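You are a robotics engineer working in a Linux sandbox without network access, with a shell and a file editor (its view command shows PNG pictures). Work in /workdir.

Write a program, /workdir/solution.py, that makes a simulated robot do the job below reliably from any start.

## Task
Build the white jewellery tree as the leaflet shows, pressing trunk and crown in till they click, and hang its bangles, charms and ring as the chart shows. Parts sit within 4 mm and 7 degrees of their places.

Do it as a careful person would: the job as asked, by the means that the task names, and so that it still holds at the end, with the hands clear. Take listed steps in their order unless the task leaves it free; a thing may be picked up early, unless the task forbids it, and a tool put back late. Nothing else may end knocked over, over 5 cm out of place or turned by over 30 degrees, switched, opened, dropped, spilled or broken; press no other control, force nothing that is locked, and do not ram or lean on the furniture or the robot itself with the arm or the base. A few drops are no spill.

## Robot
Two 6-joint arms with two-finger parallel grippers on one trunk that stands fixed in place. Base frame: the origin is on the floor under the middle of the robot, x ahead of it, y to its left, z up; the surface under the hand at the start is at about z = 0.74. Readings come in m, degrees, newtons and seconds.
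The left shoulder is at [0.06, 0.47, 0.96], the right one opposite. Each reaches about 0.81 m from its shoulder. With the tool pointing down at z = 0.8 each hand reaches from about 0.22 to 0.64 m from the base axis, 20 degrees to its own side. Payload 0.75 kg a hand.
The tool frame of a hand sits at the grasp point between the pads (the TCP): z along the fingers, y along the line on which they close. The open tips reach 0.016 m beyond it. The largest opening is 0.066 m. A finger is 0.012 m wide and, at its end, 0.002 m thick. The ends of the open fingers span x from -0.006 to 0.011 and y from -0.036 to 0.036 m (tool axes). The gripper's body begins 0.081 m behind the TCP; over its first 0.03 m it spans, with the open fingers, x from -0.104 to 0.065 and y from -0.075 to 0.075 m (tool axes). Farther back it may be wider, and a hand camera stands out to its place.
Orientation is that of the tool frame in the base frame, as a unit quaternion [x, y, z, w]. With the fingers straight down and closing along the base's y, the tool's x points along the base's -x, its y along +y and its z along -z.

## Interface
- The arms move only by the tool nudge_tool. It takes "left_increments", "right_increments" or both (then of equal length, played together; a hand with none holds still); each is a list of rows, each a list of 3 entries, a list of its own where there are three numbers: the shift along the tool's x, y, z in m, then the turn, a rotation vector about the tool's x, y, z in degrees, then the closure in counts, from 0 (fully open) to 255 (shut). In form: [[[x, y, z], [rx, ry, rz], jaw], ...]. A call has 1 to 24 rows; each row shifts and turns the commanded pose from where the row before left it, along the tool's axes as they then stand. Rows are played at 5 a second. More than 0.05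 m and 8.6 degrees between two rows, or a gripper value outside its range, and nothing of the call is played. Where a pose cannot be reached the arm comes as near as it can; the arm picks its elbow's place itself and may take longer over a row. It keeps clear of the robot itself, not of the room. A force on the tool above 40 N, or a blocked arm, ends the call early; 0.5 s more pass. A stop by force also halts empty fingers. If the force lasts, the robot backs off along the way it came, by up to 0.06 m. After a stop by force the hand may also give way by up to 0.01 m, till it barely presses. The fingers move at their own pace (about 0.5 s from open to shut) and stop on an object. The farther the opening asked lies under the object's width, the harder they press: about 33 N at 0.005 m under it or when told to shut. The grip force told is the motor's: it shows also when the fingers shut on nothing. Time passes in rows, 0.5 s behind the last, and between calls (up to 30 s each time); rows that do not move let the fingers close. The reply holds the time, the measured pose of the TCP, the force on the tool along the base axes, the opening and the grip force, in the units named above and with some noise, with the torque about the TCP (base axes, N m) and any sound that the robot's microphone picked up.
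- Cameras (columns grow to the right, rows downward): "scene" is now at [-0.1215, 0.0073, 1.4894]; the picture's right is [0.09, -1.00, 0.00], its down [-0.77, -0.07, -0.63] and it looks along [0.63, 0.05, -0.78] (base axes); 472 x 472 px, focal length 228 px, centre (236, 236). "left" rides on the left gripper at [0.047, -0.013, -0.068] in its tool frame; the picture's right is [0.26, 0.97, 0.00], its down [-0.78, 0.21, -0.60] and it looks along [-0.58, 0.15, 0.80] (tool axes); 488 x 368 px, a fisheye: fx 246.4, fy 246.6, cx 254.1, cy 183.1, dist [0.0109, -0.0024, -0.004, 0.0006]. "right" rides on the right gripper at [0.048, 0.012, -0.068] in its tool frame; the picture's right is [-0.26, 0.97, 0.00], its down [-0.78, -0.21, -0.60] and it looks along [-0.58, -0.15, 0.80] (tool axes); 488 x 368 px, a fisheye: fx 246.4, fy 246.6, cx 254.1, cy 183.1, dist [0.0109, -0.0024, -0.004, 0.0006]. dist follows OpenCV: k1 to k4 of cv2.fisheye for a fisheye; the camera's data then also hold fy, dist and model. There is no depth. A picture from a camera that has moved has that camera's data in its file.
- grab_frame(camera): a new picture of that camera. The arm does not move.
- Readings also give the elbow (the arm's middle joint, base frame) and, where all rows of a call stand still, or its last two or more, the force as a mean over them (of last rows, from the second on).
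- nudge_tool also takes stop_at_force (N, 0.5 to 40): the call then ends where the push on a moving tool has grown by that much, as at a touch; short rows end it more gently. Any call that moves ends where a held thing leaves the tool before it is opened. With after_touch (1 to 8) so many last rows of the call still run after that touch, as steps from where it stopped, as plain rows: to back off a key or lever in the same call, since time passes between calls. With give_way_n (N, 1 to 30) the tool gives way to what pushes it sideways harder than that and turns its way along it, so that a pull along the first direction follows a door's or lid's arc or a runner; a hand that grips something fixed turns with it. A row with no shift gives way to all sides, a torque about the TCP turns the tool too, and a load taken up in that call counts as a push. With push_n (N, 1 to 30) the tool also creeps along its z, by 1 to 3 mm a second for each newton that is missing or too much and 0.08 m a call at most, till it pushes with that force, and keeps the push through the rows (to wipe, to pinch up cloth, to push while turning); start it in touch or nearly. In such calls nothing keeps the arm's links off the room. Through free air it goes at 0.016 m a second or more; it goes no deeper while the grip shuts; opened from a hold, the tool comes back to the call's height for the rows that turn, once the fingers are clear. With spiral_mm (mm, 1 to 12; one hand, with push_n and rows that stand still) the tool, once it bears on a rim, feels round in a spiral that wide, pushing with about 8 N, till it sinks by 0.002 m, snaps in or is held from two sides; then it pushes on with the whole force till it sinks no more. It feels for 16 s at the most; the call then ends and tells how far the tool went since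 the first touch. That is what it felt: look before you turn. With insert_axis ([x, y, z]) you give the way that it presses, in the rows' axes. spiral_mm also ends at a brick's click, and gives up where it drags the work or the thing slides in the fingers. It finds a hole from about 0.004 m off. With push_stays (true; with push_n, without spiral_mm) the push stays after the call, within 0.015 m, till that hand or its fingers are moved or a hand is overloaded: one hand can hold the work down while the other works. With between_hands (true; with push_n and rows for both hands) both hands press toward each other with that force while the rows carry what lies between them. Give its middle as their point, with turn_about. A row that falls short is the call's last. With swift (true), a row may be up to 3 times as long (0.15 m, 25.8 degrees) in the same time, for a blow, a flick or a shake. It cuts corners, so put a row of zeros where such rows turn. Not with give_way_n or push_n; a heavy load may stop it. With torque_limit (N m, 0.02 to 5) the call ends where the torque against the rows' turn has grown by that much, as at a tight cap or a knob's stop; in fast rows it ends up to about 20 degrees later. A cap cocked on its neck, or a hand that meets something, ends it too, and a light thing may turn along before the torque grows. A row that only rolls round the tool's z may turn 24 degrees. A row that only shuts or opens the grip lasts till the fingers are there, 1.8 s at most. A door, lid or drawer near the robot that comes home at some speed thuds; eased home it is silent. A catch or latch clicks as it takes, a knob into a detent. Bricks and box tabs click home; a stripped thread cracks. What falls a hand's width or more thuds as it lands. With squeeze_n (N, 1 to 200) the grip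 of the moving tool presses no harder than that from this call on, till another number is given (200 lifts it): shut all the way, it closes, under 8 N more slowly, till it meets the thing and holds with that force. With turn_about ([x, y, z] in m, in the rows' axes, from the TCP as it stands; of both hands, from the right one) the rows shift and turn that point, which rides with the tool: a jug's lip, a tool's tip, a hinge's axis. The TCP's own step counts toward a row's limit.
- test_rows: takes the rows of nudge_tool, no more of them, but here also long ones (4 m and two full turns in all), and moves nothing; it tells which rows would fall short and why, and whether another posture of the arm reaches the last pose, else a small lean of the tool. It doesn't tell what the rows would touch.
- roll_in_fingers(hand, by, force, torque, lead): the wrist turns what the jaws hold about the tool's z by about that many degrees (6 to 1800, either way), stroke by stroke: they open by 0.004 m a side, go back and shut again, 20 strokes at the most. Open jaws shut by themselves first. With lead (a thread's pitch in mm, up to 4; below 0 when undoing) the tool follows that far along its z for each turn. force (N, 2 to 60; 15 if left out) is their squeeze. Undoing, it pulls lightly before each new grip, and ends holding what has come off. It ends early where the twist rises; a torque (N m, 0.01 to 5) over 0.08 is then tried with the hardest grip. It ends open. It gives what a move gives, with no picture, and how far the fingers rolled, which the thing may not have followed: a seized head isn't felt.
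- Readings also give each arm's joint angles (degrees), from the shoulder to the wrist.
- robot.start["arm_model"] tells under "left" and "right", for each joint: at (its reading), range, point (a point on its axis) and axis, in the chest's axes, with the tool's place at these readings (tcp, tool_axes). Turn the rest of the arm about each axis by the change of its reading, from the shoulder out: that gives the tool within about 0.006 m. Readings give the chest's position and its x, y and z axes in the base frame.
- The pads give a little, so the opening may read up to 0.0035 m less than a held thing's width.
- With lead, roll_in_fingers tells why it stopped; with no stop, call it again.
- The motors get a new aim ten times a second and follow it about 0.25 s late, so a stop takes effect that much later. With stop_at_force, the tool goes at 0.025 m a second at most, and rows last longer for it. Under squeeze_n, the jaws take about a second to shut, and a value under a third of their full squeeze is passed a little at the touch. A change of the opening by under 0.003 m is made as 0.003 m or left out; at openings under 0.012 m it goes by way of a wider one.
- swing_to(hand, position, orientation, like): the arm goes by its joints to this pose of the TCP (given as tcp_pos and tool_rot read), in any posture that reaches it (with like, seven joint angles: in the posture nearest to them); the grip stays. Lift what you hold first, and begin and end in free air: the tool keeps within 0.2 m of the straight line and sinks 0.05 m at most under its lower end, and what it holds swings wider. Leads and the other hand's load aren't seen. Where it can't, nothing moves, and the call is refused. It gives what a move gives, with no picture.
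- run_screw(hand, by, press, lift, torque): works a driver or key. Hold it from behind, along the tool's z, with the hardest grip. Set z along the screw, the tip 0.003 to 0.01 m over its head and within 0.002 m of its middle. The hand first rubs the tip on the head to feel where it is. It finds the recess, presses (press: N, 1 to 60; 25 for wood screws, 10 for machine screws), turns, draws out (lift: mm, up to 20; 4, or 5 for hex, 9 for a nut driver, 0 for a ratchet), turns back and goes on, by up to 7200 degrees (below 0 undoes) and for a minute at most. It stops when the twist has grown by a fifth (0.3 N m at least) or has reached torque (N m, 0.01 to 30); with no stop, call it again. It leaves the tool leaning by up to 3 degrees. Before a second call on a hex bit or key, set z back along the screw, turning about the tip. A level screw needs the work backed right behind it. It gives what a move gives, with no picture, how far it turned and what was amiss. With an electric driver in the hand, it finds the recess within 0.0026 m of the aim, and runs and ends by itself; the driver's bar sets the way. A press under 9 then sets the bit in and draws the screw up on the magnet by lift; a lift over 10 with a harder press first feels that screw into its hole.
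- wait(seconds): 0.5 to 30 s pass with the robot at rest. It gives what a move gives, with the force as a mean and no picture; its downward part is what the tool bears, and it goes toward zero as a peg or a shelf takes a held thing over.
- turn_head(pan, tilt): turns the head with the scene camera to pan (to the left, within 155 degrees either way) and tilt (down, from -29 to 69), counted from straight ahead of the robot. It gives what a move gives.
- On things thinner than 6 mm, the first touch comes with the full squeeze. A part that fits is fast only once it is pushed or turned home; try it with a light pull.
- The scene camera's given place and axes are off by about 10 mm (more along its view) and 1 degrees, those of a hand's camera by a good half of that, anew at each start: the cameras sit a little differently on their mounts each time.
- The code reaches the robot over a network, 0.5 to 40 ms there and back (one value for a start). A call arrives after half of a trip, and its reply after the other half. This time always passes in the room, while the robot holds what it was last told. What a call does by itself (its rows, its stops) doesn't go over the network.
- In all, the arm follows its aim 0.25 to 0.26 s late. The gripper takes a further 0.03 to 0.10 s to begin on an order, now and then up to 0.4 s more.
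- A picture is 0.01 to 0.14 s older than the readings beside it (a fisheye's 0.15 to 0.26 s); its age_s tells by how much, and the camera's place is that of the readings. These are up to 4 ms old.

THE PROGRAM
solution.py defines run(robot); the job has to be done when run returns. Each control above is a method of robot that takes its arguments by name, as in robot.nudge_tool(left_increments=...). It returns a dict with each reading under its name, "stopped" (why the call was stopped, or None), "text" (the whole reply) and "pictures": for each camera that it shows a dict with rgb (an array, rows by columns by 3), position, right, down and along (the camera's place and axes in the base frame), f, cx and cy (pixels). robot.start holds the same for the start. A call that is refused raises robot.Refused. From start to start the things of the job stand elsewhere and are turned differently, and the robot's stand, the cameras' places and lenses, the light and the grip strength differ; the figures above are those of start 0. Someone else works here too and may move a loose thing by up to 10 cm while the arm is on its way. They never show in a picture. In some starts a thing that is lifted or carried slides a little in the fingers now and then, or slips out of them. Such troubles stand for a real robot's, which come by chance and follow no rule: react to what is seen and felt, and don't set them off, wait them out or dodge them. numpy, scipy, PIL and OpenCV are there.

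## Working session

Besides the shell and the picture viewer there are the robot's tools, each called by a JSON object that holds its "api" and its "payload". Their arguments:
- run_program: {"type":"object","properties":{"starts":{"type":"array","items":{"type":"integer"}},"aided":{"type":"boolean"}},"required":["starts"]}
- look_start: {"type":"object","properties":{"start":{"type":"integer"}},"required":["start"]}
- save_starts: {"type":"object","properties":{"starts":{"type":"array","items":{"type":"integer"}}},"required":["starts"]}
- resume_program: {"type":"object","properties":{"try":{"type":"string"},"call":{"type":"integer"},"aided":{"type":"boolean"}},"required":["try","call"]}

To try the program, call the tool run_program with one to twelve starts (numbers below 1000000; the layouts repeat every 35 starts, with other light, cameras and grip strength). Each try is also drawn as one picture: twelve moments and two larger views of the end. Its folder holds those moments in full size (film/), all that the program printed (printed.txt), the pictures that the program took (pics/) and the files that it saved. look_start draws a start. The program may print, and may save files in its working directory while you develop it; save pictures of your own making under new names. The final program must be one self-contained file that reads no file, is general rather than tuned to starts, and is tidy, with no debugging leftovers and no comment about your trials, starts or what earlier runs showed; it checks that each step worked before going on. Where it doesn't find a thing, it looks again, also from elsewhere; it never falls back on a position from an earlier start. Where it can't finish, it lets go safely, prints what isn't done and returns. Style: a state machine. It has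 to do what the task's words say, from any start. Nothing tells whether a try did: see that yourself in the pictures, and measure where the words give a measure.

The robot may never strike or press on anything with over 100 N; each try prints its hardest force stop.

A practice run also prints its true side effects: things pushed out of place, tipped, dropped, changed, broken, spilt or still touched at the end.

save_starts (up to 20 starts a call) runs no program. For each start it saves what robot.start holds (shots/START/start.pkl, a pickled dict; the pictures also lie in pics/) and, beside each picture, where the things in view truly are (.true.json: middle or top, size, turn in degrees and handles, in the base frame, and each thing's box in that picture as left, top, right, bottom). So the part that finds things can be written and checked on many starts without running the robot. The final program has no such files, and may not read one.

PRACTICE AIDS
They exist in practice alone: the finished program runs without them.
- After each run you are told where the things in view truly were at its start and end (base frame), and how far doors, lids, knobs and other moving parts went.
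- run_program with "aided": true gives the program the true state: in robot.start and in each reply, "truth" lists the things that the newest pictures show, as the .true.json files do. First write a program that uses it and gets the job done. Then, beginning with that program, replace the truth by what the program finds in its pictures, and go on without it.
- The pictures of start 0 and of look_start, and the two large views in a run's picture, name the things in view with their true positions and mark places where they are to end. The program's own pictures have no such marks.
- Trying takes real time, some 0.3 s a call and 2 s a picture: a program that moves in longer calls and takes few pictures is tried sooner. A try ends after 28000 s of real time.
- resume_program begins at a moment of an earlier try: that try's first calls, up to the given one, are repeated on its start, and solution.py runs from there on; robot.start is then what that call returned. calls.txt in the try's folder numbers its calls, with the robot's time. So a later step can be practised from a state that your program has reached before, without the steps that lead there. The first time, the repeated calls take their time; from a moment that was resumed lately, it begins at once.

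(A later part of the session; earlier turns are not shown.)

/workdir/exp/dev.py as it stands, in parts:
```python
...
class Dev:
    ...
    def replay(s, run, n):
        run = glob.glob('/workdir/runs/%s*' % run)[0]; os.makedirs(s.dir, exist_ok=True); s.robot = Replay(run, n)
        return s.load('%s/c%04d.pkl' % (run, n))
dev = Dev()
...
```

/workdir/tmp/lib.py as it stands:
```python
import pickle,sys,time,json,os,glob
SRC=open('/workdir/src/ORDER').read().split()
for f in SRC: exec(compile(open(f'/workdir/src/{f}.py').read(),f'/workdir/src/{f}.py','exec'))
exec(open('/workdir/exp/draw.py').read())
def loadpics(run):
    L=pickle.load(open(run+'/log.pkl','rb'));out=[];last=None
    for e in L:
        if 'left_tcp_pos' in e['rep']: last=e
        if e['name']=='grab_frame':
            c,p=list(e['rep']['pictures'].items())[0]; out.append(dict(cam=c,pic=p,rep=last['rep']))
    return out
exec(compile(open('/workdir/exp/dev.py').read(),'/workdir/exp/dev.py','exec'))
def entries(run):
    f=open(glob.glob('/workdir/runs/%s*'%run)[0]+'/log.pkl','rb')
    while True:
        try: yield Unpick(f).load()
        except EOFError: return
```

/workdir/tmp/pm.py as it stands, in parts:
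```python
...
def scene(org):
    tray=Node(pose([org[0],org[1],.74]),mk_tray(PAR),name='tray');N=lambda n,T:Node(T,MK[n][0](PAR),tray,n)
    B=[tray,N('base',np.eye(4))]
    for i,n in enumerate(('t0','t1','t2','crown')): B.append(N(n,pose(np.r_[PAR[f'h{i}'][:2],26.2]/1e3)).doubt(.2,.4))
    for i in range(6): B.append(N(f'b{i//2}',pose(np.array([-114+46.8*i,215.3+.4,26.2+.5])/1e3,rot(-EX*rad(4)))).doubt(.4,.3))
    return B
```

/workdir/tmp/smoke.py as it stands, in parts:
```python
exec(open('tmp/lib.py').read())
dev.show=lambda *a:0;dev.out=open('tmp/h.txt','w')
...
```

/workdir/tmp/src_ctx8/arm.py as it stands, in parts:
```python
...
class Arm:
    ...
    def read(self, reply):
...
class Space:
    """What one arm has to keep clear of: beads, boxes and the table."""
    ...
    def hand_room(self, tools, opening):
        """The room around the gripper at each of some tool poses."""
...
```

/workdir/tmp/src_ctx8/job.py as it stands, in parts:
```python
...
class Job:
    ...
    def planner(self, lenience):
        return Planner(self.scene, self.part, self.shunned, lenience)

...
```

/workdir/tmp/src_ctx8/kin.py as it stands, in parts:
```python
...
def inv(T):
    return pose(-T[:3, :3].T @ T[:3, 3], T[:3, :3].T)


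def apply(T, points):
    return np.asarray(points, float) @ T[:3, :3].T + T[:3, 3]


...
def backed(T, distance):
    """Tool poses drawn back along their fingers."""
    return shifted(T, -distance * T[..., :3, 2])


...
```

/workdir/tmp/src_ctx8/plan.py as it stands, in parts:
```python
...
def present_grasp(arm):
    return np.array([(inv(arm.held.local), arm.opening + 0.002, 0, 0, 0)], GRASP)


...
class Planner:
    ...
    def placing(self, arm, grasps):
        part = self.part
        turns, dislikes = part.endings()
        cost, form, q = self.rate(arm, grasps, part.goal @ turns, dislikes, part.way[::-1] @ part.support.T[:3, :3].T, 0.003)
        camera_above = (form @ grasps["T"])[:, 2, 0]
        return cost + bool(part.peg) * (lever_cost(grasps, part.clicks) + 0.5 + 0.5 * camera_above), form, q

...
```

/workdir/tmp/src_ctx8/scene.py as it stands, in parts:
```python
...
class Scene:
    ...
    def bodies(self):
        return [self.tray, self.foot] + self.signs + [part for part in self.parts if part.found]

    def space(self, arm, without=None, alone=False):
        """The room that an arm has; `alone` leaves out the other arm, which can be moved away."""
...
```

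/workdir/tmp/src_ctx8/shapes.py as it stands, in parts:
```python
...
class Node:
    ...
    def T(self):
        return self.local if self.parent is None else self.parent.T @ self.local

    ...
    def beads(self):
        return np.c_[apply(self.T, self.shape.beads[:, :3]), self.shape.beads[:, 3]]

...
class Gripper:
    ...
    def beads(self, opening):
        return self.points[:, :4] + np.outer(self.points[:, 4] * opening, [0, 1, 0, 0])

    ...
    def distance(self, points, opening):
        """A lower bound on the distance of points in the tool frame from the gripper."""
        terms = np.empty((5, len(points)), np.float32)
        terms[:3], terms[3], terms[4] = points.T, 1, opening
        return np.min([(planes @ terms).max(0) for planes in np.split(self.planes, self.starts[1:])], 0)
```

```bash
cd /workdir && cat src/parts.py
```

```text
# ------------------------------------------------------ the kit (sizes in mm)

TABLE = 0.74

# Length, radius, turn of the arms, half sides of the peg and of the socket; long to short.
TRUNKS = ((89.8, 11.0, 24, (4.3, 5.9), (4.12, 5.63)),
          (75.3, 10.27, -26, (3.7, 5.3), (3.59, 4.91)),
          (60.0, 9.5, 22, (3.2, 4.7), (3.06, 4.26)))
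CUP_REACH, CUP_DROP, CROWN_TURN, PEG = 38, 15.5, -31, 14.5
# Each bough's stem, and how far out its dip lies; all boughs are alike from their dips on.
BOUGHS = ((((0, 11.7, 23.1), (0, 31.9, 27.9), (0, 55.6, 29.3)), 79.5),
          (((0, 11.1, 22.4), (0, 24.5, 27.6), (0, 38.1, 29.7)), 61.1),
          (((0, 6.9, 18.0), (0, 18.5, 28.0), (0, 22.4, 29.4)), 45.3))
DIP_HEIGHT = 26.2
BOUGH_END = ((0, -14.4, 0), (0, 14.4, 0), (0, 28.0, 9.1), (-1.8, 36.5, 17.0), (-2.0, 42.7, 24.0), (-1.3, 49.5, 33.0))
TWIGS = (((0.8, 26.1, 7.1), (5.8, 43.4, 9.0), (7.2, 50.6, 12.2)),
         ((-1.2, -53.7, 3.2), (-2.5, -48.7, 11.7), (-4.5, -46.4, 25.5)))
CROWN_ARM = ((0, 31.7), (10.4, 48.1), (18.3, 56.7), (29.7, 64.5), (39.9, 61.9), (56.8, 62.2), (68.5, 71.1), (76.6, 81.0))
CROWN_TWIG = ((2.3, -0.6, 72.7), (-8.7, 4.8, 89.2), (-11.7, 6.7, 99.3))
HEART = ((3.1, -16.4), (9.4, -16.5), (14.0, -19.5), (15.0, -24.7), (12.9, -29.4), (0, -42.0))
SQUARE = ((6.2, -16.8), (13.3, -16.8), (13.3, -43.2), (0, -43.2))
# Place and half side of the wooden holders for the trunks, the crown and the spur.
HOLDERS = ((-115, 130, 15.7), (-115, 20, 15.0), (-115, -85, 14.6), (-105, -205, 14.0), (125, 160, 14.0))
HOLDER_TOP, MAT_TOP = 26.2, 11
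FOOT_PLACE = (55.3, 0, 32.6)
# Width and height of the leaflet and of the chart, and the way that they lean.
SIGNS, SIGN_UP = ((421, 299), (241, 181)), unit([0.5, 0, 0.866])


def tray_shape():
    shape = Shape(WOOD, 5)
    shape.box(0, 0, 160, 370, 0, MAT_TOP)
    shape.outline((0, 0, MAT_TOP), 152.9, 363.0, outward=-1)
    for x, y, half in HOLDERS:
        shape.block(x, y, half, half, MAT_TOP, HOLDER_TOP)
    shape.block(2.6, 215.3, 130.6, 13.0, MAT_TOP, 26.5)
    shape.block(28.4, -267, 33.6, 65.8, MAT_TOP, 22.2)
    shape.block(120.4, -267, 33.4, 65.8, MAT_TOP, 22.0)
    shape.block(-61.8, -322.6, 21.3, 31.2, MAT_TOP, 32.5)
    return shape


def surroundings_shape():
    """The walls, and the stretch of the table where other things stand."""
    shape = Shape()
    shape.box(0, -900, 1500, 190, -700, 1500)
    shape.box(560, 0, 190, 1500, -700, 1500)
    shape.box(80, 850, 300, 400, 0, 70)
    return shape


def stand_shape():
    shape = Shape()
    shape.box(-125, 0, 305, 800, 0, 845)
    shape.box(-200, 0, 200, 250, 0, 1700)
    return shape


def sign_shape(width, height):
    shape = Shape(WHITE, 6)
    back, _, top = rise = height * SIGN_UP
    for side in (1, -1):
        shape.line(side * width / 2 * EY, side * width / 2 * EY + rise, side * EY)
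        shape.line((side > 0) * rise - width / 2 * EY, (side > 0) * rise + width / 2 * EY, side * SIGN_UP)
    for s in np.arange(6) / 6:
        shape.box((1 + s) * back / 2 + 10, 0, (1 - s) * back / 2 + 10, width / 2 + 5, s * top, (s + 1 / 6) * top)
    return shape


def foot_shape():
    shape = Shape(WHITE, 3)
    shape.block(-15, 0, 60.3, 102.7, -22, 0, sides=False)
    shape.outline((0, 0, 0), 4.78, 6.41, outward=-1)
    shape.outline((-55, 0, 0), 3.65, 3.65, outward=-1)
    return shape


def trunk_shape(length, radius, turn, peg, socket):
    shape = Shape()
    shape.drum(0, length, radius, radius - 0.38)
    shape.outline((0, 0, length), *socket, outward=-1)
    shape.peg(*peg, PEG)
    for side in (1, -1):
        out = side * rot(EZ * rad(turn))[:, 1]
        cup, bend = CUP_REACH * out + (length - CUP_DROP) * EZ, 24.5 * out + (length - 43.3) * EZ
        shape.rod(cup, cup - 19 * EZ, 8.1, flat_ends=True)
        shape.rod(cup - 19 * EZ, cup - 24.2 * EZ, 8.1, 4.9)
        shape.circle(cup, 8.1, EZ)
        shape.outline(cup, 3.55, 3.55, turn, -1)
        shape.rod((length - 51.5) * EZ, bend, 4.92)
        shape.rod(bend, cup - 21.3 * EZ, 4.92)
    return shape


def crown_shape():
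    shape = Shape()
    shape.rod((0, 0, 0), (0, 0, 31.7), 8.65, 8.37, flat_ends=True)
    shape.circle(np.zeros(3), 8.65)
    shape.ball((0, 0, 31.7), 8.37)
    shape.limb(np.outer((31.7, 60, 85, 108.5), EZ), 4.02, 3.6, 2.63, 2.53)
    shape.peg(2.9, 4.1, PEG)
    for turn in (CROWN_TURN, CROWN_TURN + 180):
        side = yawed((0, 0, 0), turn)
        shape.limb(apply(side, np.insert(CROWN_ARM, 0, 0, axis=1)), 3.95, 2.57, 2.03)
        shape.limb(apply(side, CROWN_TWIG), 1.77)
    return shape


def bough_shape(spine, twigs):
    shape = Shape()
    shape.rod((0, 0, 0), spine[0], 7.75, 7.12, flat_ends=True)
    shape.circle(np.zeros(3), 7.75)
    shape.ball(spine[0], 7.12)
    shape.peg(3.27, 3.27, PEG)
    shape.limb(spine, 6.0, 3.93, 3.8, 3.45, 2.95, 3.14, 2.87, 2.69, 2.25, 2.46)
    for twig in twigs:
        shape.limb(twig, 1.62, 1.82)
    return shape


def spur_shape():
    shape = Shape()
    shape.drum(0, 7.3, 11.5, 11.5)
    shape.beads = np.zeros((0, 4))
    shape.fill(7.7 * compass(12) + 3.65 * EZ, 4.1)
    shape.limb(np.outer((7.3, 30, 43.3), EZ), 6.93, 6.25, 3.7)
    shape.peg(3.27, 3.27, PEG)
    return shape


def band_shape(colour, *size):
    shape = Shape(colour)
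    shape.band(*size)
    return shape


def charm_shape(metal, plate):
    shape = band_shape(metal, 15.7, 13.8, 3.6)
    shape.box(0, -25, 10, 7, -2, 2)
    outline = np.array(plate + tuple((-x, y) for x, y in plate[-2::-1]))
    for a, b in itertools.pairwise(np.insert(outline, 2, 0, axis=1)):
        shape.fill(0.88 * np.linspace(a, b, 2 + int(norm(b - a) / 5))[1:] - 3.5 * EY, 2.2)
        for face in (EZ, -EZ):
            shape.line(a + 2.2 * face, b + 2.2 * face, unit(cross(EZ, b - a)), face, ANY, rim=True)
    shape.fill(grid((-5, 0, 5), (-23, -28, -33), [0]), 2.2)
    return shape


# ------------------------------------------------------------------- grasps

# The tool's pose in the part's frame, and the middle and the axis of the stretch that is pinched.
GRASP = np.dtype([("T", float, (4, 4)), ("width", float), ("cost", float), ("centre", float, 3), ("axis", float, 3)])


def pinches(centre, closing, toward, tilts, width, cost, depths=(8, 4)):
    """Tool poses that close along a direction on a place (mm), tilted about that direction."""
    tilt, side, depth = grid(rad(tilts), (1, -1), depths).T[..., None]
    y, z = side * closing, np.cos(tilt) * toward + np.sin(tilt) * cross(closing, toward)
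    x = cross(y, z)
    grasps = np.zeros(len(x), GRASP)
    place = np.divide(centre, 1e3) - PAD_MIDDLE * x - (FINGER_TIP - depth / 1e3) * z
    grasps["T"][:, :3], grasps["T"][:, 3, 3] = np.stack([x, y, z, place], -1), 1
    grasps["width"], grasps["cost"] = width / 1e3, cost + 1.5 * (depth[:, 0] != depths[0])
    grasps["centre"] = np.divide(centre, 1e3)
    return grasps


def round_pinches(centre, axis, up, width, cost, depths=(8, 4), step=15):
    """Grasps across a round stretch, from all sides; some of them close exactly level."""
    level = unit(cross(axis, up + [0, 2e-3, 3e-3]))
    tilts = [tilt for tilt in np.arange(-165, 166, step) if abs(tilt) >= 15]
    grasps = np.concatenate([pinches(centre, rot(axis * turn) @ level, -axis, tilts, width, cost, depths)
                             for turn in rad(np.arange(0, 180, step))])
    grasps["axis"] = axis
    return grasps


def jiggled(grasps, count):
    """Many grasps near each given one: tilted a little, and turned about and shifted along a round stretch."""
    grasps = np.repeat(grasps, count)
    T, (tilt, turn, shift) = grasps["T"], random.uniform(-1, 1, (3, len(grasps), 1))
    R = (Rotation.from_rotvec(rad(8) * turn * grasps["axis"]) * Rotation.from_rotvec(rad(9) * tilt * T[:, :3, 1])).as_matrix()
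    T[:, :3] = R @ shifted(T, -grasps["centre"])[:, :3]
    T[:, :3, 3] += grasps["centre"] + 0.003 * shift * grasps["axis"]
    return grasps


def rim_pinches(radius, width, cost, depths):
    """Grasps on both faces of a ring's rim."""
    return np.concatenate([pinches(radius * out, EZ, -out, (-40, -20, 0, 20, 40), width, cost, depths)
                           for out in compass(24)])


def wall_pinches(radius, wall, cost):
    """Grasps on the inside and outside of a band's wall."""
    return np.concatenate([pinches(radius * out + 2 * end, out, -end, (-45, -20, 0, 20, 45), wall, cost, (5,))
                           for out in compass(24) for end in (EZ, -EZ)])


def turns_about_z(count, overturned=False):
    turns = [yawed((0, 0, 0), 360 * k / count) for k in range(count)]
    return np.array(turns + [T @ pose(R=rot(np.pi * EX)) for T in turns] * overturned)


def mm(*values):
    return np.array(values, float) / 1e3


def mat_places(height):
    return [pose(place / 1e3) for place in grid((-130, -60), range(-270, 140, 40), [MAT_TOP + height])]


class Part(Node):
    """A loose part: how it may be gripped, where the kit keeps it and where it has to go.

    The seat is its pose on its support, at home or at a stopover on the tray; the way is the
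    list of offsets from there (in the support's axes) through which it is brought in.
    """

    symmetries, skews, skew_cost = turns_about_z(1), (0,), 0
    peg, has_catch, hides_turn, slack, least_share = 0.0, False, False, 0.001, 0.3

    def __init__(self, name, shape, slot, support, seat, way):
        super().__init__(np.eye(4), shape)
        self.name, self.slot, self.way = name, slot, np.array(way)
        self.support, self.seat = self.home = support, seat
        self.found = self.placed = False
        self.times_given_up = 0

    @property
    def goal(self):
        return self.support.T @ self.seat

    @property
    def homeward(self):
        return self.support is self.home[0]

    @property
    def clicks(self):
        return self.has_catch and self.homeward

    def stopovers(self):
        """Poses on the tray in which it can wait for its turn, and the dislike of each."""
        return [(self.slot, 0)] * bool(self.peg)

    def endings(self):
        """The turns against its seat in which the part may be left, and the dislike of each."""
        turns = np.array([pose(R=rot(rad(skew) * EY)) @ self.symmetries for skew in self.skews])
        return turns.reshape(-1, 4, 4), np.repeat(np.square(self.skews) * self.skew_cost, len(self.symmetries))

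    @property
    def stands(self):
        """Whether its peg points down, as it does in a socket."""
        return bool(self.peg and self.T[2, 2] > 0.99)

    def presume_in_slot(self, tray):
        """Place the part where the kit keeps it; says whether the kit has such a place."""
        if self.slot is not None:
            self.doubt(1, 2).parent, self.local = tray, self.slot
        return self.slot is not None

    def sits(self):
        """Whether it was seen in its place."""
        distance, angle = gap(self.T, self.nearest_turn(self.goal))
        return distance < 0.0035 and (angle < 6 or self.hides_turn) if self.peg else distance < 0.012

    def nearest_turn(self, T):
        """The one of the equivalent forms of a pose that is nearest to the part's own."""
        forms = T @ self.symmetries
        return forms[np.einsum("nij,ij->n", forms[:, :3, :3], self.T[:3, :3]).argmax()]


class Trunk(Part):
    symmetries = turns_about_z(2)
    peg, has_catch = PEG / 1e3, True

    def __init__(self, name, size, support, height):
        self.length, self.radius, self.turn = TRUNKS[size][:3]
        super().__init__(name, trunk_shape(*TRUNKS[size]), pose(mm(*HOLDERS[size][:2], HOLDER_TOP)),
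                         support, pose(mm(0, 0, height)), [mm(0, 0, 26), mm(0, 0, 0)])

    def grasps(self, up):
        out = CUP_REACH * rot(EZ * rad(self.turn))[:, 1]
        return np.concatenate([round_pinches(z * EZ, EZ, up, 2 * self.radius, 0) for z in np.linspace(14, self.length - 9, 4)]
                              + [round_pinches(z * EZ, EZ, up, 2 * self.radius, 3, (4,)) for z in (4, self.length - 4)]
                              + [round_pinches(side * out + (self.length - CUP_DROP - 8) * EZ, EZ, up, 16.2, 2, (4,))
                                 for side in (1, -1)])


class Crown(Part):
    symmetries = turns_about_z(2)
    peg, has_catch = PEG / 1e3, True

    def __init__(self, support):
        super().__init__("crown", crown_shape(), pose(mm(*HOLDERS[3][:2], HOLDER_TOP)),
                         support, pose(mm(0, 0, support.length)), [mm(0, 0, 26), mm(0, 0, 0)])

    def grasps(self, up):
        out = rot(EZ * rad(CROWN_TURN))[:, 1]
        return np.concatenate([round_pinches(z * EZ, EZ, up, width, cost)
                               for z, width, cost in ((13, 16.8, 0), (23, 16.8, 0), (60, 7, 3))]
                              + [round_pinches(r * out + 62 * EZ, out, up, 5.5, 5) for r in (-48, 48)])


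class Bough(Part):
    peg = PEG / 1e3

    def __init__(self, name, size, rank, support, side):
        stem, reach = BOUGHS[size]
        self.dip = np.array([0, reach, DIP_HEIGHT])
        self.spine = np.vstack([12 * EZ, stem, self.dip + BOUGH_END])
        cup = yawed(mm(0, 0, support.length - CUP_DROP), support.turn + 90 * (1 + SIDE[side]))
        super().__init__(name, bough_shape(self.spine, [self.dip + twig for twig in TWIGS[:2 - size]]),
                         pose(mm(-115.4 + 47.2 * rank, 215.8, 27.6), rot(-rad(3.3) * EX)),
                         support, cup @ pose(mm(0, CUP_REACH, 0)), [mm(0, 0, 24), mm(0, 0, 0)])

    def grasps(self, up):
        grasps = [round_pinches(9 * EZ, EZ, up, 14.8, 0, (6, 3), step=7.5)]
        for y, width, cost, step in ((11, 8, 1, 7.5), (18, 7.6, 1, 15), (25, 7.4, 1, 15), (33, 7.0, 1, 15),
                                     (self.dip[1] - 7, 6.2, 1, 15), (self.dip[1] + 7, 6.2, 1, 15), (self.dip[1] + 39, 5, 2, 15)):
            a, b = np.transpose([np.interp([y - 2, y + 2], self.spine[:, 1], values) for values in self.spine.T])
            grasps.append(round_pinches((a + b) / 2, unit(b - a), up, width, cost, (5,), step))
        return np.concatenate(grasps)


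class Spur(Part):
    symmetries = turns_about_z(4)
    peg, hides_turn = PEG / 1e3, True

    def __init__(self, foot):
        super().__init__("spur", spur_shape(), pose(mm(*HOLDERS[4][:2], HOLDER_TOP)),
                         foot, pose(mm(-55, 0, 0)), [mm(0, 0, 24), mm(0, 0, 0)])

    def grasps(self, up):
        return np.concatenate([round_pinches(z * EZ, EZ, up, width, cost)
                               for z, width, cost in ((4, 23, 3), (18, 13.4, 1), (23, 13, 0), (29, 12.5, 0), (37, 10, 2))])

    def stopovers(self):
        return [(pose(mm(x, y, HOLDER_TOP)), 0) for x, y, _ in HOLDERS] + [(T, 8) for T in mat_places(PEG)]


class Ring(Part):
    symmetries = turns_about_z(24, overturned=True)

    def __init__(self, spur):
        super().__init__("green ring", band_shape(GREEN, 12.2, 9.25, 9.2), None, spur, pose(mm(0, 0, 12.3)),
                         [mm(0, 0, 52), mm(0, 0, 28), mm(0, 0, 5)])

    def grasps(self, up):
        return np.concatenate([round_pinches(z * EZ, EZ, up, 25, 0, (6, 4)) for z in (-4, 0, 4)]
                              + [rim_pinches(11, 10, 2, (4,))])

    def stopovers(self):
        return [(T, 0) for T in mat_places(4.6)]


class Bangle(Part):
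    symmetries, skews, skew_cost = turns_about_z(24, overturned=True), (0, -15, 15, -30, 30), 0.015
    slack, least_share = 0.004, 0.19

    def __init__(self, name, colour, slot, bough):
        upright = rot(np.pi / 2 * EX)
        super().__init__(name, band_shape(colour, 32.26, 29.54, 11.1), pose(mm(*slot, 43), upright),
                         bough, pose((bough.dip - 26.3 * EZ) / 1e3, upright),
                         [mm(2, 76, 49), mm(2, 44, 47), mm(0, 0, 20), mm(0, 0, 3)])

    def grasps(self, up):
        return np.concatenate([rim_pinches(31, 12, 0, (6,)), wall_pinches(31, 3.2, 1.5)])


class Charm(Part):
    symmetries = np.array([np.eye(4), pose(R=rot(np.pi * EY))])
    skews, skew_cost, slack = (0, -15, 15, -30, 30, -45, 45), 0.005, 0.002

    def __init__(self, name, metal, plate, slot, crown, side):
        arm, upright = yawed((0, 0, 0), CROWN_TURN + 90 * (1 + SIDE[side])), rot(np.pi / 2 * EX)
        super().__init__(name, charm_shape(metal, plate), pose(mm(*slot, 54.5), upright),
                         crown, arm @ pose(mm(0, 48.5, 51), upright),
                         apply(arm, [mm(0, 44, 31), mm(0, 27, 28), mm(0, 13, 15), mm(0, 0, 8), mm(0, 0, 2)]))

    def grasps(self, up):
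        return np.concatenate([rim_pinches(14.7, 4.4, 0.5, (4,)),
                               pinches((0, -30, 0), EZ, EY, range(-120, 121, 15), 4.4, 0, (3,))]
                              + [pinches((0, -25, 0), EX, face, (-6, 0, 6), 29, 5, (0.9,)) for face in (EZ, -EZ)])


def kit(foot):
    """All the parts in the leaflet's order, each bound for its place on the chart."""
    sizes, trunks = ("long", "medium", "short"), []
    for size, word in enumerate(sizes):
        trunks.append(Trunk(word + " trunk", size, *((trunks[-1], trunks[-1].length) if trunks else (foot, 0))))
    crown, spur = Crown(trunks[-1]), Spur(foot)
    boughs = {(word, side): Bough(f"{word} {side} bough", size, 2 * size + k, trunks[size], side)
              for size, word in enumerate(sizes) for k, side in enumerate(("right", "left"))}
    bangles = [Bangle(name + " bangle", colour, slot, boughs[place]) for name, colour, slot, place in (
        ("teal", TEAL, (120, -267), ("long", "left")), ("purple", PURPLE, (120, -215), ("long", "right")),
        ("yellow", YELLOW, (28, -215), ("medium", "left")), ("red", RED, (120, -319), ("medium", "right")),
        ("orange", ORANGE, (28, -319), ("short", "left")), ("blue", BLUE, (28, -267), ("short", "right")))]
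    charms = [Charm("square charm", SILVER, SQUARE, (-62, -345), crown, "left"),
              Charm("heart charm", GOLD, HEART, (-62, -300), crown, "right")]
    return trunks + [crown] + list(boughs.values()) + [spur, Ring(spur)] + bangles + charms
```

```bash
cd /workdir && cat tmp/z.py; python3 tmp/z.py 023_start46 638; ls runs/023_start46 | grep -E "v06(3[7-9]|4)"
```

```text
import sys,glob,cv2,numpy as np
# z.py RUN n:x,y,half ...   zoomed raw crops
d=glob.glob('runs/%s*'%sys.argv[1])[0];ims=[]
for a in sys.argv[2:]:
    n,*r=a.split(':');im=np.load(glob.glob(d+'/p*_%04d_*.npy'%int(n))[0])[...,::-1]
    if r:
        x,y,h=eval(r[0]);im=cv2.resize(cv2.getRectSubPix(im,(2*h,2*h),(x,y)),(480,480),interpolation=cv2.INTER_CUBIC)
    else: im=cv2.resize(im,(640,480),interpolation=cv2.INTER_CUBIC)
    cv2.putText(im,n,(3,20),0,.6,(0,255,255),2);ims.append(im)
w=max(i.shape[1] for i in ims);c=min(len(ims),1950//w);M=np.zeros((480*-(-len(ims)//c),w*c,3),'u1')
for k,i in enumerate(ims): M[k//c*480:k//c*480+480,k%c*w:k%c*w+i.shape[1]]=i
cv2.imwrite('tmp/a.png',M)
v0637_camera.jpg
v0638_camera.jpg
v0638_short_right_bough.jpg
v0647_camera.jpg
```

```bash
cd /workdir && cat src/plan.py
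```

```text
# ---------------------------------------------------------- choosing grasps

JAW_SLACK, STANDOFF, LIFT, HANDOVER_COST = 0.012, 0.05, 0.04 * EZ, 8.0


def room_cost(room, least):
    return np.where(room > least, 2.5 * ramp(room, least + 0.005, least) + 0.7 * ramp(room, 0.02, 0), np.inf)


def lever_cost(grasps, pressed=False):
    """Dislike of holding a part far from its peg, which would make the peg jam."""
    pinch = apply_each(grasps["T"], PINCH[None])[:, 0]
    lever = norm(pinch[:, :2], axis=1) * (1 + pressed)
    return (lever / 0.016) ** 2 + 20 * ramp(lever, 0.038, 0.07) + pinch[:, 2] / 0.1


def present_grasp(arm):
    return np.array([(inv(arm.held.local), arm.opening + 0.002, 0, 0, 0)], GRASP)


def by_width(measure, poses, widths):
    """Apply a measure of room to poses in groups of the same jaw opening."""
    room = np.zeros(len(poses))
    for width in np.unique(widths):
        room[widths == width] = measure(poses[widths == width], width)
    return room


class Planner:
    """Finds the cheapest chain of grasps that takes one part from where it is to its place."""

    ALOFT = pose([0, 0, 2.0])

    def __init__(self, scene, part, shunned=(), lenience=0.0):
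        self.scene, self.part, self.shunned, self.lenience, self.known = scene, part, shunned, lenience, {}

    def grasps(self):
        """The part's grasps, and for one that is not held, more around those that have the most room."""
        grasps = [self.fitting(self.part.grasps(self.part.T[2, :3]))]
        for arm in self.scene.arms if not any(arm.held for arm in self.scene.arms) else ():
            grasps.append(self.roomiest(arm, self.fitting(jiggled(self.roomiest(arm, grasps[0], 30), 30)), 12))
        return np.concatenate(grasps)

    def fitting(self, grasps):
        """Those of some grasps for which the part's own shape leaves room."""
        own = Space(self.scene.arms[0], self.part.shape.beads + [0, 0, 2.0, 0], [])
        grasps = grasps[by_width(own.hand_room, self.ALOFT @ grasps["T"], grasps["width"]) > -0.0015]
        room = np.min([by_width(own.hand_room, backed(self.ALOFT @ grasps["T"], back), grasps["width"] + JAW_SLACK)
                       for back in (0, 0.025)], 0)
        grasps["cost"] += 2 * ramp(room, 0.0055, 0.002)
        for T in self.shunned:
            grasps["cost"] += 4 * ramp(norm(grasps["T"][:, :3, 2] - T[:3, 2], axis=1), 0.5, 0.1)
        return grasps[room > 0.002]

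    def roomiest(self, arm, grasps, count):
        tools = self.part.T @ grasps["T"]
        reach = arm.solve(tools)[1].max(1)
        grasps, tools, reach = (each[reach > -0.03] for each in (grasps, tools, reach))
        room = by_width(self.scene.space(arm, self.part, alone=True).hand_room, tools, grasps["width"] + JAW_SLACK)
        return grasps[np.argsort(0.0004 * grasps["cost"] - np.minimum(room, 0.2 * reach))[:count]]

    def rate(self, arm, grasps, forms, dislikes, shifts, least):
        """Costs of holding the part in the best of some equivalent poses and shifting it from there.

        Gives, for each grasp, the cost, the part's pose and the joints at the first shift,
        where the hand also has to come or go along its fingers.
        """
        tools, least = (forms[:, None] @ grasps["T"]).reshape(-1, 4, 4), least - self.lenience
        widths = np.tile(grasps["width"], len(forms)) + JAW_SLACK
        keys = np.c_[tools[:, :3].reshape(-1, 12), widths] @ np.sqrt(np.arange(2.5, 15))
        _, first, spread = np.unique(keys.round(7), return_index=True, return_inverse=True)
        tools, widths = tools[first], widths[first]
        stops = [shifted(tools, shift) for shift in shifts]
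        stops += [backed(stops[0], back) for back in (STANDOFF / 2, STANDOFF)]
        q, room = arm.solve(np.array(stops))
        cost = (posture_cost(q, room).max(0) + 0.3 * norm((q[0] - arm.q) * LEVERS, axis=2)
                + np.where(np.abs(q - q[0]).max((0, 3)) < rad(45), 0, np.inf))
        q, cost = q[:, np.arange(len(tools)), cost.argmin(1)], cost.min(1)
        space, room = self.scene.space(arm, self.part, alone=True), np.where(np.isfinite(cost), 1.0, -1.0)
        for joints in q:
            alive = np.flatnonzero(room > least)
            room[alive] = np.minimum(room[alive], by_width(space.room, joints[alive], widths[alive]))
        cost = (cost + room_cost(room, least))[spread].reshape(len(forms), -1) + np.c_[dislikes]
        form = cost.argmin(0)
        return cost.min(0), forms[form], q[0][spread].reshape(len(forms), -1, 6)[form, np.arange(len(grasps))]

    def lifts(self):
        """The shifts that take the part into the air: up, out from under things, or off the branch on which it hangs."""
        part = self.part
        for other in self.scene.parts:
            if not (part.peg or other.peg) and other.homeward and other.support.placed:
                offset = (part.T - other.goal)[:3, 3] @ other.support.T[:3, :3]
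                if norm(other.way[1:] - offset, axis=1).min() < 7 * other.slack:
                    ahead = other.way[norm(other.way, axis=1) > norm(offset)]
                    return list((ahead[::-1] - offset) @ other.support.T[:3, :3].T)
        ways = [[LIFT]] + [[0.007 * EZ, 0.009 * EZ + aside, LIFT + aside] for aside in np.kron([[0.015], [0.035]], compass(12))]
        space, beads, steps = self.scene.space(self.scene.arms[0], part, alone=True), part.beads, np.linspace(0.25, 1, 4)[:, None]
        paths = [np.vstack([a + steps * (b - a) for a, b in itertools.pairwise([0 * LIFT] + way)]) for way in ways]
        costs = [ramp(space.around(path[path[:, 2] > 0.006, None] + beads[:, :3], beads[:, 3]), 0.003, -0.006).max()
                 + 3 * norm(path[-1, :2]) for path in paths]
        return ways[0 if part.stands or part.parent else np.argmin(costs)]

    def shut_in_by(self, piece):
        """Whether a piece, once in its place, would leave the part only a few of its ways to be picked up."""
        counts, kept = [], (piece.parent, piece.local)
        for piece.parent, piece.local in (kept, piece.home):
            counts.append(sum(np.isfinite(self.picking(arm)[0]).sum() for arm in self.scene.arms))
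        piece.parent, piece.local = kept
        return counts[1] < min(0.8 * counts[0], 40)

    def divert(self):
        """Bind the part for the handiest free stopover; says whether there is one."""
        scene, part, options = self.scene, self.part, []
        space, beads = scene.space(scene.arms[0], part, alone=True), part.shape.beads
        beads, holds = beads[beads[:, 2] >= 0], []
        for arm in scene.arms:
            if arm.held is part:
                holds.append((arm, present_grasp(arm), 0))
            elif not arm.other.held:
                cost = self.picking(arm)[0] + self.grasps["cost"]
                best = varied(self.grasps, cost, 12)
                holds += [(arm, self.grasps[best], cost[best])] * bool(best)
        part.support = scene.tray
        for part.seat, dislike in part.stopovers():
            if (space.around(apply(part.goal, beads[:, :3]) + 0.012 * EZ, beads[:, 3]) > 0.008
                    and norm(space.beads[:, :3] - part.goal[:3, 3], axis=1).min() > 0.03):
                costs = [(cost + self.placing(arm, grasps)[0]).min() for arm, grasps, cost in holds]
                crowding = np.mean(space.from_solids(part.goal[:3, 3] + np.kron([[0.025], [0.045]], compass(12)) + 0.004 * EZ) < 0.003)
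                options.append((min(costs + [20]) + dislike + 8 * crowding + 10 * part.seat[0, 3] + 5 * abs(part.seat[1, 3]), part.seat))
        part.support, part.seat = (scene.tray, min(options, key=lambda option: option[0])[1]) if options else part.home
        self.known = {}
        return bool(options)

    def picking(self, arm):
        cost, _, q = self.rate(arm, self.grasps, self.part.T[None], [0], [0 * LIFT] + self.lifts(), 0.0008)
        return cost + self.part.stands * lever_cost(self.grasps), q

    def placing(self, arm, grasps):
        part = self.part
        turns, dislikes = part.endings()
        cost, form, q = self.rate(arm, grasps, part.goal @ turns, dislikes, part.way[::-1] @ part.support.T[:3, :3].T, 0.003)
        camera_above = (form @ grasps["T"])[:, 2, 0]
        return cost + bool(part.peg) * (lever_cost(grasps, part.clicks) + 0.5 + 0.5 * camera_above), form, q

    def onward(self, arm, depth):
        """For each grasp of an arm, the cost of getting the part to its place by so many handovers."""
        if (arm, depth) not in self.known:
            if depth:
                cost, later = np.full(len(self.grasps), np.inf), self.onward(arm.other, depth - 1)
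                for k in varied(self.grasps, later, 5):
                    mixed = self.grasps["cost"] + random.uniform(0, 3, len(cost))
                    cost = np.minimum(cost, self.beside(arm.other, self.grasps[k], mixed) + later[k] + HANDOVER_COST)
            else:
                cost = self.placing(arm, self.grasps)[0] + self.grasps["cost"]
            self.known[arm, depth] = cost
        return self.known[arm, depth]

    def beside(self, giver, grasp, cost, most=250):
        """Costs of the other hand's grasps, with the room that the giver's grasp leaves them."""
        beads = np.vstack([giver.gripper.beads(grasp["width"] + slack) for slack in (0, JAW_SLACK)])
        space = Space(giver.other, np.c_[apply(self.ALOFT @ grasp["T"], beads[:, :3]), beads[:, 3]], [])
        best, total = np.argsort(cost)[:min(most, np.isfinite(cost).sum())], np.full(len(cost), np.inf)
        room = by_width(space.hand_room, self.ALOFT @ self.grasps["T"][best], self.grasps["width"][best] + JAW_SLACK)
        total[best] = cost[best] + room_cost(room, max(0.008 - self.lenience, 0.005))
        return total

    def meeting(self, giver, given, taken):
        """The cost of a place in the air where both hands can hold the part, and their joints there."""
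        count, arms = 4000, (giver, giver.other)
        middle = self.scene.tray.T[0, 3]
        poses = random_poses(count, [middle - 0.17, -0.2, 0.86], [middle, 0.2, 1.08])
        cost, joints = 6 * (poses[:, 2, 3] - 0.86), []
        for arm, grasp in zip(arms, (given, taken)):
            q, room = arm.solve(np.array([backed(poses @ grasp["T"], back) for back in (0, STANDOFF)]))
            each = (posture_cost(q, room).max(0) + 0.5 * norm((q[0] - arm.q) * LEVERS, axis=2)
                    + np.where(np.abs(q[1] - q[0]).max(2) < rad(40), 0, np.inf))
            joints.append(q[:, np.arange(count), each.argmin(1)])
            cost += each.min(1)
        best = np.argsort(cost)[:min(150, np.isfinite(cost).sum())]
        for arm, q in zip(arms, joints):
            space = self.scene.space(arm, self.part, alone=True)
            for stop in q:
                best = best[space.room(stop[best], 0.04) > 0.02]
        beads = self.part.shape.beads
        best = best[space.around(apply_each(poses[best], beads[:, :3]), beads[:, 3]) > 0.02] if len(best) else best
        return (cost[best[0]], joints[0][0, best[0]], joints[1][0, best[0]]) if len(best) else (np.inf, None, None)

    def resting_place(self, arm):
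        """Joints that hold the part, as flat as can be, a lift's height over a free place on the mat, or None."""
        tools = self.scene.tray.T @ random_poses(6000, mm(-130, -330, 0), mm(100, 330, 0))
        hand, load = arm.gripper.beads(arm.opening + JAW_SLACK), self.scene.space(arm).load
        beads = np.vstack([hand[::4], load[::2]])
        tools[:, 2, 3] = TABLE + MAT_TOP / 1e3 + 0.004 + LIFT[2] - (tools[:, 2, :3] @ beads[:, :3].T - beads[:, 3]).min(1)
        q, room = arm.solve(np.array([tools, shifted(tools, -LIFT)]))
        cost = (posture_cost(q, room).max(0) + 200 * apply_each(tools, load[None, :, :3].mean(1))[..., 2]).ravel()
        q = q[0].reshape(-1, 6)[np.argsort(cost)[:min(300, np.isfinite(cost).sum())]]
        return next(iter(q[self.scene.space(arm).room(q) > 0.028]), None)

    def passing(self, giver, grasp, depths=(1, 2, 3)):
        """The cost of going on by handovers, the other hand's grasp and both arms' joints."""
        best = np.inf, None, None
        for depth in depths:
            if depth * HANDOVER_COST + 4 < best[0]:
                cost = self.beside(giver, grasp, self.onward(giver.other, depth - 1)) + HANDOVER_COST
                for k in varied(self.grasps, cost, 4):
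                    if cost[k] + 2 < best[0]:
                        extra, *joints = self.meeting(giver, grasp, self.grasps[k])
                        best = min(best, (cost[k] + extra, self.grasps[k], joints), key=lambda plan: plan[0])
        return best

    def first_grasp(self):
        """The arm, grasp and joints with which to pick the part up, or None."""
        picks = {arm: self.picking(arm) for arm in self.scene.arms}
        least, choice = np.inf, None
        for depth, arm in itertools.product(range(4), picks):
            cost, q = picks[arm]
            if cost.min() + depth * HANDOVER_COST + 4 * bool(depth) >= least:
                continue
            cost = cost + (self.grasps["cost"] if depth else self.onward(arm, 0))
            later = self.onward(arm.other, depth - 1) + HANDOVER_COST + 2 if depth else np.zeros(1)
            choices = varied(self.grasps, cost, 8 if depth else 1)
            if depth == 1:
                choices += [self.beside(arm.other, self.grasps[k], cost).argmin() for k in varied(self.grasps, later, 5)]
            for k in choices:
                if cost[k] + later.min() < least:
                    total = cost[k] + (self.passing(arm, self.grasps[k], [depth])[0] if depth else 0)
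                    if total < least:
                        least, choice = total, (arm, self.grasps[k], q[k])
                        dev.cost = round(float(least), 1), depth
        return choice


def varied(grasps, cost, count):
    """Indices of the cheapest grasps that differ well from one another."""
    cost, chosen = cost.copy(), []
    marks = np.c_[grasps["T"][:, :3, 2], (grasps["T"][:, :3, 3] + 0.008 * grasps["T"][:, :3, 2]) / 0.02]
    while len(chosen) < count and np.isfinite(cost).any():
        chosen.append(cost.argmin())
        cost += 4 * ramp(norm(marks - marks[chosen[-1]], axis=1), 1.2, 0.3)
        cost[chosen[-1]] = np.inf
    return chosen
```

View /workdir/runs/023_start46/v0638_short_right_bough.jpg

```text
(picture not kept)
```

```bash
cd /workdir && export OMP_NUM_THREADS=1 OPENBLAS_NUM_THREADS=1 && cat > tmp/h1.py <<'E'
exec(open('tmp/lib.py').read())
for run,n in (('023_start46',638),('023_start37',970),('023_start40',726)):
    job=dev.replay(run,n); arm=job.holder; part=job.part
    sp=Space(arm,part.beads,[]); al=job.scene.space(arm,part)
    tools=np.array([backed(arm.tool.T,b) for b in np.arange(0,0.081,0.005)])
    print(run,part.name,arm.tool.T[:3,2],arm.tool.T[:3,1])
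    for op in (0.008,0.02,0.034,0.05): print(op,(sp.hand_room(tools,op)*1e3).round(1))
    print('others',(al.hand_room(tools,0.034)*1e3).round(1))
    print((apply(part.local,part.spine/1e3)*1e3).round(1).tolist())
E
python3 tmp/h1.py; sed -n '/^class Gripper/,$p' src/shapes.py
```

```text
023_start46 short right bough [0.09 0.89 0.46] [-0.58 -0.33  0.75]
0.008 [-0.4  0.3 -0.1 -0.4  1.1  3.4  5.5  8.2 10.9 14.6 18.2 21.9 25.5 29.2 30.  30.  30. ]
0.02 [ 3.6  3.4  4.3  4.6  4.8  4.5  5.5  8.2 10.9 14.6 18.2 21.9 25.5 29.2 30.  30.  30. ]
0.034 [ 7.5  7.5  8.4  8.6  8.9  9.8  9.6 10.2 10.9 14.6 18.2 21.9 25.5 29.2 30.  30.  30. ]
0.05 [11.7 12.4 13.6 13.  14.  13.9 14.4 15.2 14.9 15.7 18.2 21.9 25.5 29.2 30.  30.  30. ]
others [ 2.2 -1.2 -4.6 -5.1 -5.1 -5.1 -5.1 -3.4  1.6  4.9  4.9  4.9  8.7 13.7 18.7 23.7 25.6]
[[29.6, -13.8, 29.4], [22.5, -8.7, 26.7], [10.7, -0.1, 22.1], [7.7, 1.3, 19.6], [4.2, -0.2, 11.4], [-13.0, 2.8, -11.6], [-25.5, 10.9, -18.2], [-35.6, 16.4, -20.6], [-42.9, 22.0, -22.3], [-50.9, 29.8, -23.8]]
023_start37 short right bough [0.05 0.9  0.44] [-0.58 -0.33  0.74]
0.008 [-0.2  0.4  0.4 -0.   1.1  3.8  6.5  8.5 10.8 14.4 18.  21.6 25.3 28.9 30.  30.  30. ]
0.02 [ 3.3  3.9  4.7  4.4  5.3  4.8  6.5  8.5 10.8 14.4 18.  21.6 25.3 28.9 30.  30.  30. ]
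0.034 [ 7.1  8.1  8.5  8.5  9.4  9.7  9.8 10.7 10.8 14.4 18.  21.6 25.3 28.9 30.  30.  30. ]
0.05 [11.9 12.7 13.4 13.6 13.8 14.  14.9 14.9 15.3 16.3 18.  21.6 25.3 28.9 30.  30.  30. ]
others [ 1.6 -1.8 -5.1 -5.2 -5.2 -5.2 -5.2 -2.6  2.4  5.1  5.1  5.1  9.9 14.9 19.9 24.9 27.8]
[[29.4, -14.0, 31.1], [22.4, -8.8, 28.2], [10.7, -0.3, 23.3], [7.7, 1.2, 20.7], [4.3, -0.5, 12.5], [-12.5, 2.2, -10.7], [-24.9, 10.3, -17.7], [-34.9, 15.8, -20.3], [-42.1, 21.5, -22.2], [-50.0, 29.4, -24.0]]
023_start40 short right bough [0.07 0.87 0.49] [-0.63 -0.34  0.7 ]
0.008 [-0.4  0.5  0.1 -0.3  0.4  3.1  5.8  8.1 10.2 13.9 17.7 21.5 25.2 29.  30.  30.  30. ]
0.02 [ 3.   3.7  4.3  4.1  4.9  4.5  5.8  8.1 10.2 13.9 17.7 21.5 25.2 29.  30.  30.  30. ]
0.034 [ 7.2  8.   8.4  8.4  9.2  9.3  9.5 10.4 10.2 13.9 17.7 21.5 25.2 29.  30.  30.  30. ]
0.05 [13.  13.1 13.5 13.6 13.8 14.  14.8 14.7 15.2 16.  17.7 21.5 25.2 29.  30.  30.  30. ]
others [ 3.2 -0.1 -3.5 -6.3 -6.3 -6.3 -6.3 -6.2 -1.2  2.3  2.3  2.3  5.7 10.7 15.7 20.7 25.7]
[[31.0, -13.3, 29.6], [23.7, -8.4, 27.0], [11.5, -0.3, 22.6], [8.4, 1.0, 20.1], [5.1, -0.3, 11.8], [-12.0, 2.6, -11.2], [-24.9, 10.2, -17.6], [-35.3, 15.3, -19.9], [-42.8, 20.6, -21.4], [-51.3, 28.0, -22.8]]
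class Gripper:
    """The gripper's bulk in the tool frame: convex pieces, and points on them."""

    def __init__(self, hand):
        flip = np.array([1, -1, 1])
        pieces = [(FINGER, 1, 0), (FINGER * flip, -1, 0), (KNUCKLE, 1, 1), (KNUCKLE * flip, -1, 1),
                  (RAIL, 0, 3), (HOUSING, 0, 4), (BRACKET, 0, 4), (LENS_BOX * [1, SIDE[hand], 1], 0, 3)]
        self.corners = [(corners, slide) for corners, slide, _ in pieces]
        planes, points = [], []
        for corners, slide, margin in pieces:
            faces = np.unique(ConvexHull(corners).equations.round(6), axis=0)
            planes.append(np.c_[faces[:, :3], faces[:, 3] - margin / 1e3, -faces[:, 1] * slide / 2])
            spread = skin(corners, 0.007 if margin == 0 else 0.014)
            points.append(np.c_[spread, np.tile([margin / 1e3, slide / 2], (len(spread), 1))])
        self.starts = np.cumsum([0] + [len(p) for p in planes[:-1]])
        self.planes, self.points = np.vstack(planes).astype(np.float32), np.vstack(points)

    def beads(self, opening):
        return self.points[:, :4] + np.outer(self.points[:, 4] * opening, [0, 1, 0, 0])

    def pieces(self, opening):
        return [corners + EY * slide * opening / 2 for corners, slide in self.corners]

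    def distance(self, points, opening):
        """A lower bound on the distance of points in the tool frame from the gripper."""
        terms = np.empty((5, len(points)), np.float32)
        terms[:3], terms[3], terms[4] = points.T, 1, opening
        return np.min([(planes @ terms).max(0) for planes in np.split(self.planes, self.starts[1:])], 0)
```

```bash
cd /workdir && export OMP_NUM_THREADS=1 OPENBLAS_NUM_THREADS=1 && cat > tmp/h1.py <<'E'
exec(open('tmp/lib.py').read())
for run,n in (('023_start46',638),('023_start37',970),('023_start40',726)):
    job=dev.replay(run,n); arm=job.holder; part=job.part
    tools=np.array([backed(arm.tool.T,b) for b in np.arange(0,0.061,0.005)])
    for op in (0.02,0.034):
      for b in job.scene.bodies():
        if b is part or not len(b.beads): continue
        r=Space(arm,b.beads,[]).hand_room(tools,op)
        if r.min()<0.01:
            T=tools[r.argmin()]; loc=apply(inv(T),b.beads[:,:3]); d=arm.gripper.distance(np.float32(loc),op)-b.beads[:,3]
            print(op,getattr(b,'name','?'),(r*1e3).round(1),loc[d.argmin()]*1e3)
    print(job.planner(0.003).placing(arm,present_grasp(arm))[0],job.planner(0.0).placing(arm,present_grasp(arm))[0])
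E
python3 tmp/h1.py; grep -n -B1 -A3 -E "^(FINGER|KNUCKLE|RAIL|HOUSING|BRACKET|LENS_BOX)" src/shapes.py | head -50; grep "place cost" runs/023_start46/out.txt | awk '$1>570 && $1<640'
```

```text
0.02 long right bough [ 2.2 -1.2 -4.6 -5.1 -5.1 -5.1 -5.1 -3.4  1.6  4.9  4.9  4.9  8.7] [ -8.88 -75.31 -98.97]
0.02 medium right bough [ 5.9  8.3 11.  13.8 16.5 19.2 22.4 25.7 29.5 30.  30.  30.  30. ] [ 77.43  38.24 -70.63]
0.034 long right bough [ 2.2 -1.2 -4.6 -5.1 -5.1 -5.1 -5.1 -3.4  1.6  4.9  4.9  4.9  8.7] [ -8.88 -75.31 -98.97]
0.034 medium right bough [ 5.9  8.3 11.  13.8 16.5 19.2 22.4 25.7 29.5 30.  30.  30.  30. ] [ 77.43  38.24 -70.63]
[inf] [inf]
0.02 long right bough [ 1.6 -1.8 -5.1 -5.2 -5.2 -5.2 -5.2 -2.6  2.4  5.1  5.1  5.1  9.9] [ -4.03 -75.26 -98.18]
0.02 medium right bough [ 8.3 10.6 14.1 16.8 19.4 22.  25.8 29.6 30.  30.  30.  30.  30. ] [ 79.67  40.04 -68.51]
0.034 long right bough [ 1.6 -1.8 -5.1 -5.2 -5.2 -5.2 -5.2 -2.6  2.4  5.1  5.1  5.1  9.9] [ -4.03 -75.26 -98.18]
0.034 medium right bough [ 8.3 10.6 14.1 16.8 19.4 22.  25.8 29.6 30.  30.  30.  30.  30. ] [ 79.67  40.04 -68.51]
[inf] [inf]
0.02 long right bough [ 3.2 -0.1 -3.5 -6.3 -6.3 -6.3 -6.3 -6.2 -1.2  2.3  2.3  2.3  5.7] [  -4.76  -74.21 -101.71]
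0.02 medium right bough [ 9.3 11.9 14.6 17.3 20.1 22.7 25.3 28.7 30.  30.  30.  30.  30. ] [ 79.2   42.02 -67.11]
0.034 long right bough [ 3.2 -0.1 -3.5 -6.3 -6.3 -6.3 -6.3 -6.2 -1.2  2.3  2.3  2.3  5.7] [  -4.76  -74.21 -101.71]
0.034 medium right bough [ 9.3 11.9 14.6 17.3 20.1 22.7 25.3 28.7 30.  30.  30.  30.  30. ] [ 79.2   42.02 -67.11]
[inf] [inf]
207-
208:FINGER = prism([(-2.6, 15.5, 0, 2), (8.8, 15.5, 0, 2), (-21.5, -38, 5.4, 26), (19.5, -38, 5.4, 26)])
209:KNUCKLE = prism([(x, z, 5.4, 27) for x, z in
210-                 ((-22, -38), (18, -38), (24, -41.5), (27.5, -48), (27.5, -56), (22, -82), (-28, -82), (-28, -52))])
211:RAIL = prism([(x, z, -y, y) for x in (-28, 20) for z, y in ((-81, 75), (-103, 75), (-128, 52))])
212:HOUSING = prism([(x, z, -40, 40) for x in (-32, 28) for z in (-100, -165)])
213:BRACKET = prism([(x, z, -23, 23) for x, z in ((-30, -112), (-101, -93), (-112, -117), (-73, -137), (-30, -137))])
214:LENS_BOX = prism([(x, z, 2, 27) for x, z in ((24, -100), (66, -90), (66, -74), (52, -62), (40, -66))])
215-MOUNT = {"left": pose([0.0474, -0.0126, -0.0673], rot(rad([-31.156, -23.98, 72.45]))),
216-         "right": pose([0.0474, 0.0125, -0.0677], rot(rad([-25.70, -33.38, 100.82])))}
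217:FINGER_TIP, PAD_MIDDLE, FULL_OPENING = 0.0155, 0.003, 0.066
218-PINCH = np.array([PAD_MIDDLE, 0, 0.01])
219-
220-
 579  790.9 place cost inf
 599  840.0 place cost 7.3
```

```bash
cd /workdir; for s in 35 44 47 49 50 54; do echo "#### $s"; grep -E "SETBACK" runs/023_start$s/out.txt | cut -c1-130; done
```

```text
#### 35
 860 1256.0 SETBACK HAND_OVER the green ring is not seen in the hand
 862 1257.6 SETBACK INSPECT the green ring is not seen in the hand
 872 1274.0 SETBACK INSPECT the green ring is not seen in the hand
 893 1324.8 SETBACK INSPECT the green ring is not seen in the hand
#### 44
#### 47
 422  619.0 SETBACK INSERT the long left bough does not go in
 521  703.9 SETBACK INSERT the long left bough does not go in
 638  858.0 SETBACK INSERT the medium right bough does not go in
 729  918.2 SETBACK INSERT the medium right bough does not go in
 821  976.9 SETBACK INSERT the medium right bough does not go in
 882 1046.5 SETBACK VERIFY the medium right bough does not sit in its place
1313 1707.3 SETBACK PICK the green ring is not where it was
#### 49
 259  419.4 SETBACK INSERT the right arm is held up
 270  439.4 SETBACK RECOVER the crown does not come out
 401  714.6 SETBACK PICK the green ring is not where it was
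 942 1499.5 SETBACK PICK the short left bough is not where it was
1378 2152.8 SETBACK HAND_OVER the fingers have missed the square charm
1422 2222.1 SETBACK HAND_OVER the square charm is not where it was
1579 2524.9 SETBACK HANG the heart charm is not seen in the hand
1693 2793.1 SETBACK SURVEY the heart charm is nowhere to be seen
#### 50
 425  570.2 SETBACK INSERT the long right bough does not go in
 525  636.4 SETBACK INSERT the long right bough does not go in
 624  706.3 SETBACK INSERT the long right bough does not go in
 908 1050.9 SETBACK DRAW the short right bough does not come out
1364 1758.7 SETBACK PICK the fingers have missed the blue bangle
1478 1929.0 SETBACK PICK the heart charm is not where it was
#### 54
 536  836.5 SETBACK INSERT the long left bough does not go in
 743 1070.0 SETBACK INSERT the medium right bough is not seen in the hand
1106 1484.4 SETBACK INSERT the left arm is held up
1120 1516.3 SETBACK HAND_OVER the right arm has fallen short
1131 1540.6 SETBACK HAND_OVER the short left bough is not where it was
1156 1589.8 SETBACK HAND_OVER the short left bough is not where it was
1365 1866.6 SETBACK PICK the green ring is not where it was
1595 2238.6 SETBACK BRING stopped in row 17 (right hand): the held thing left the tool; the commanded pose is now the measured one
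```

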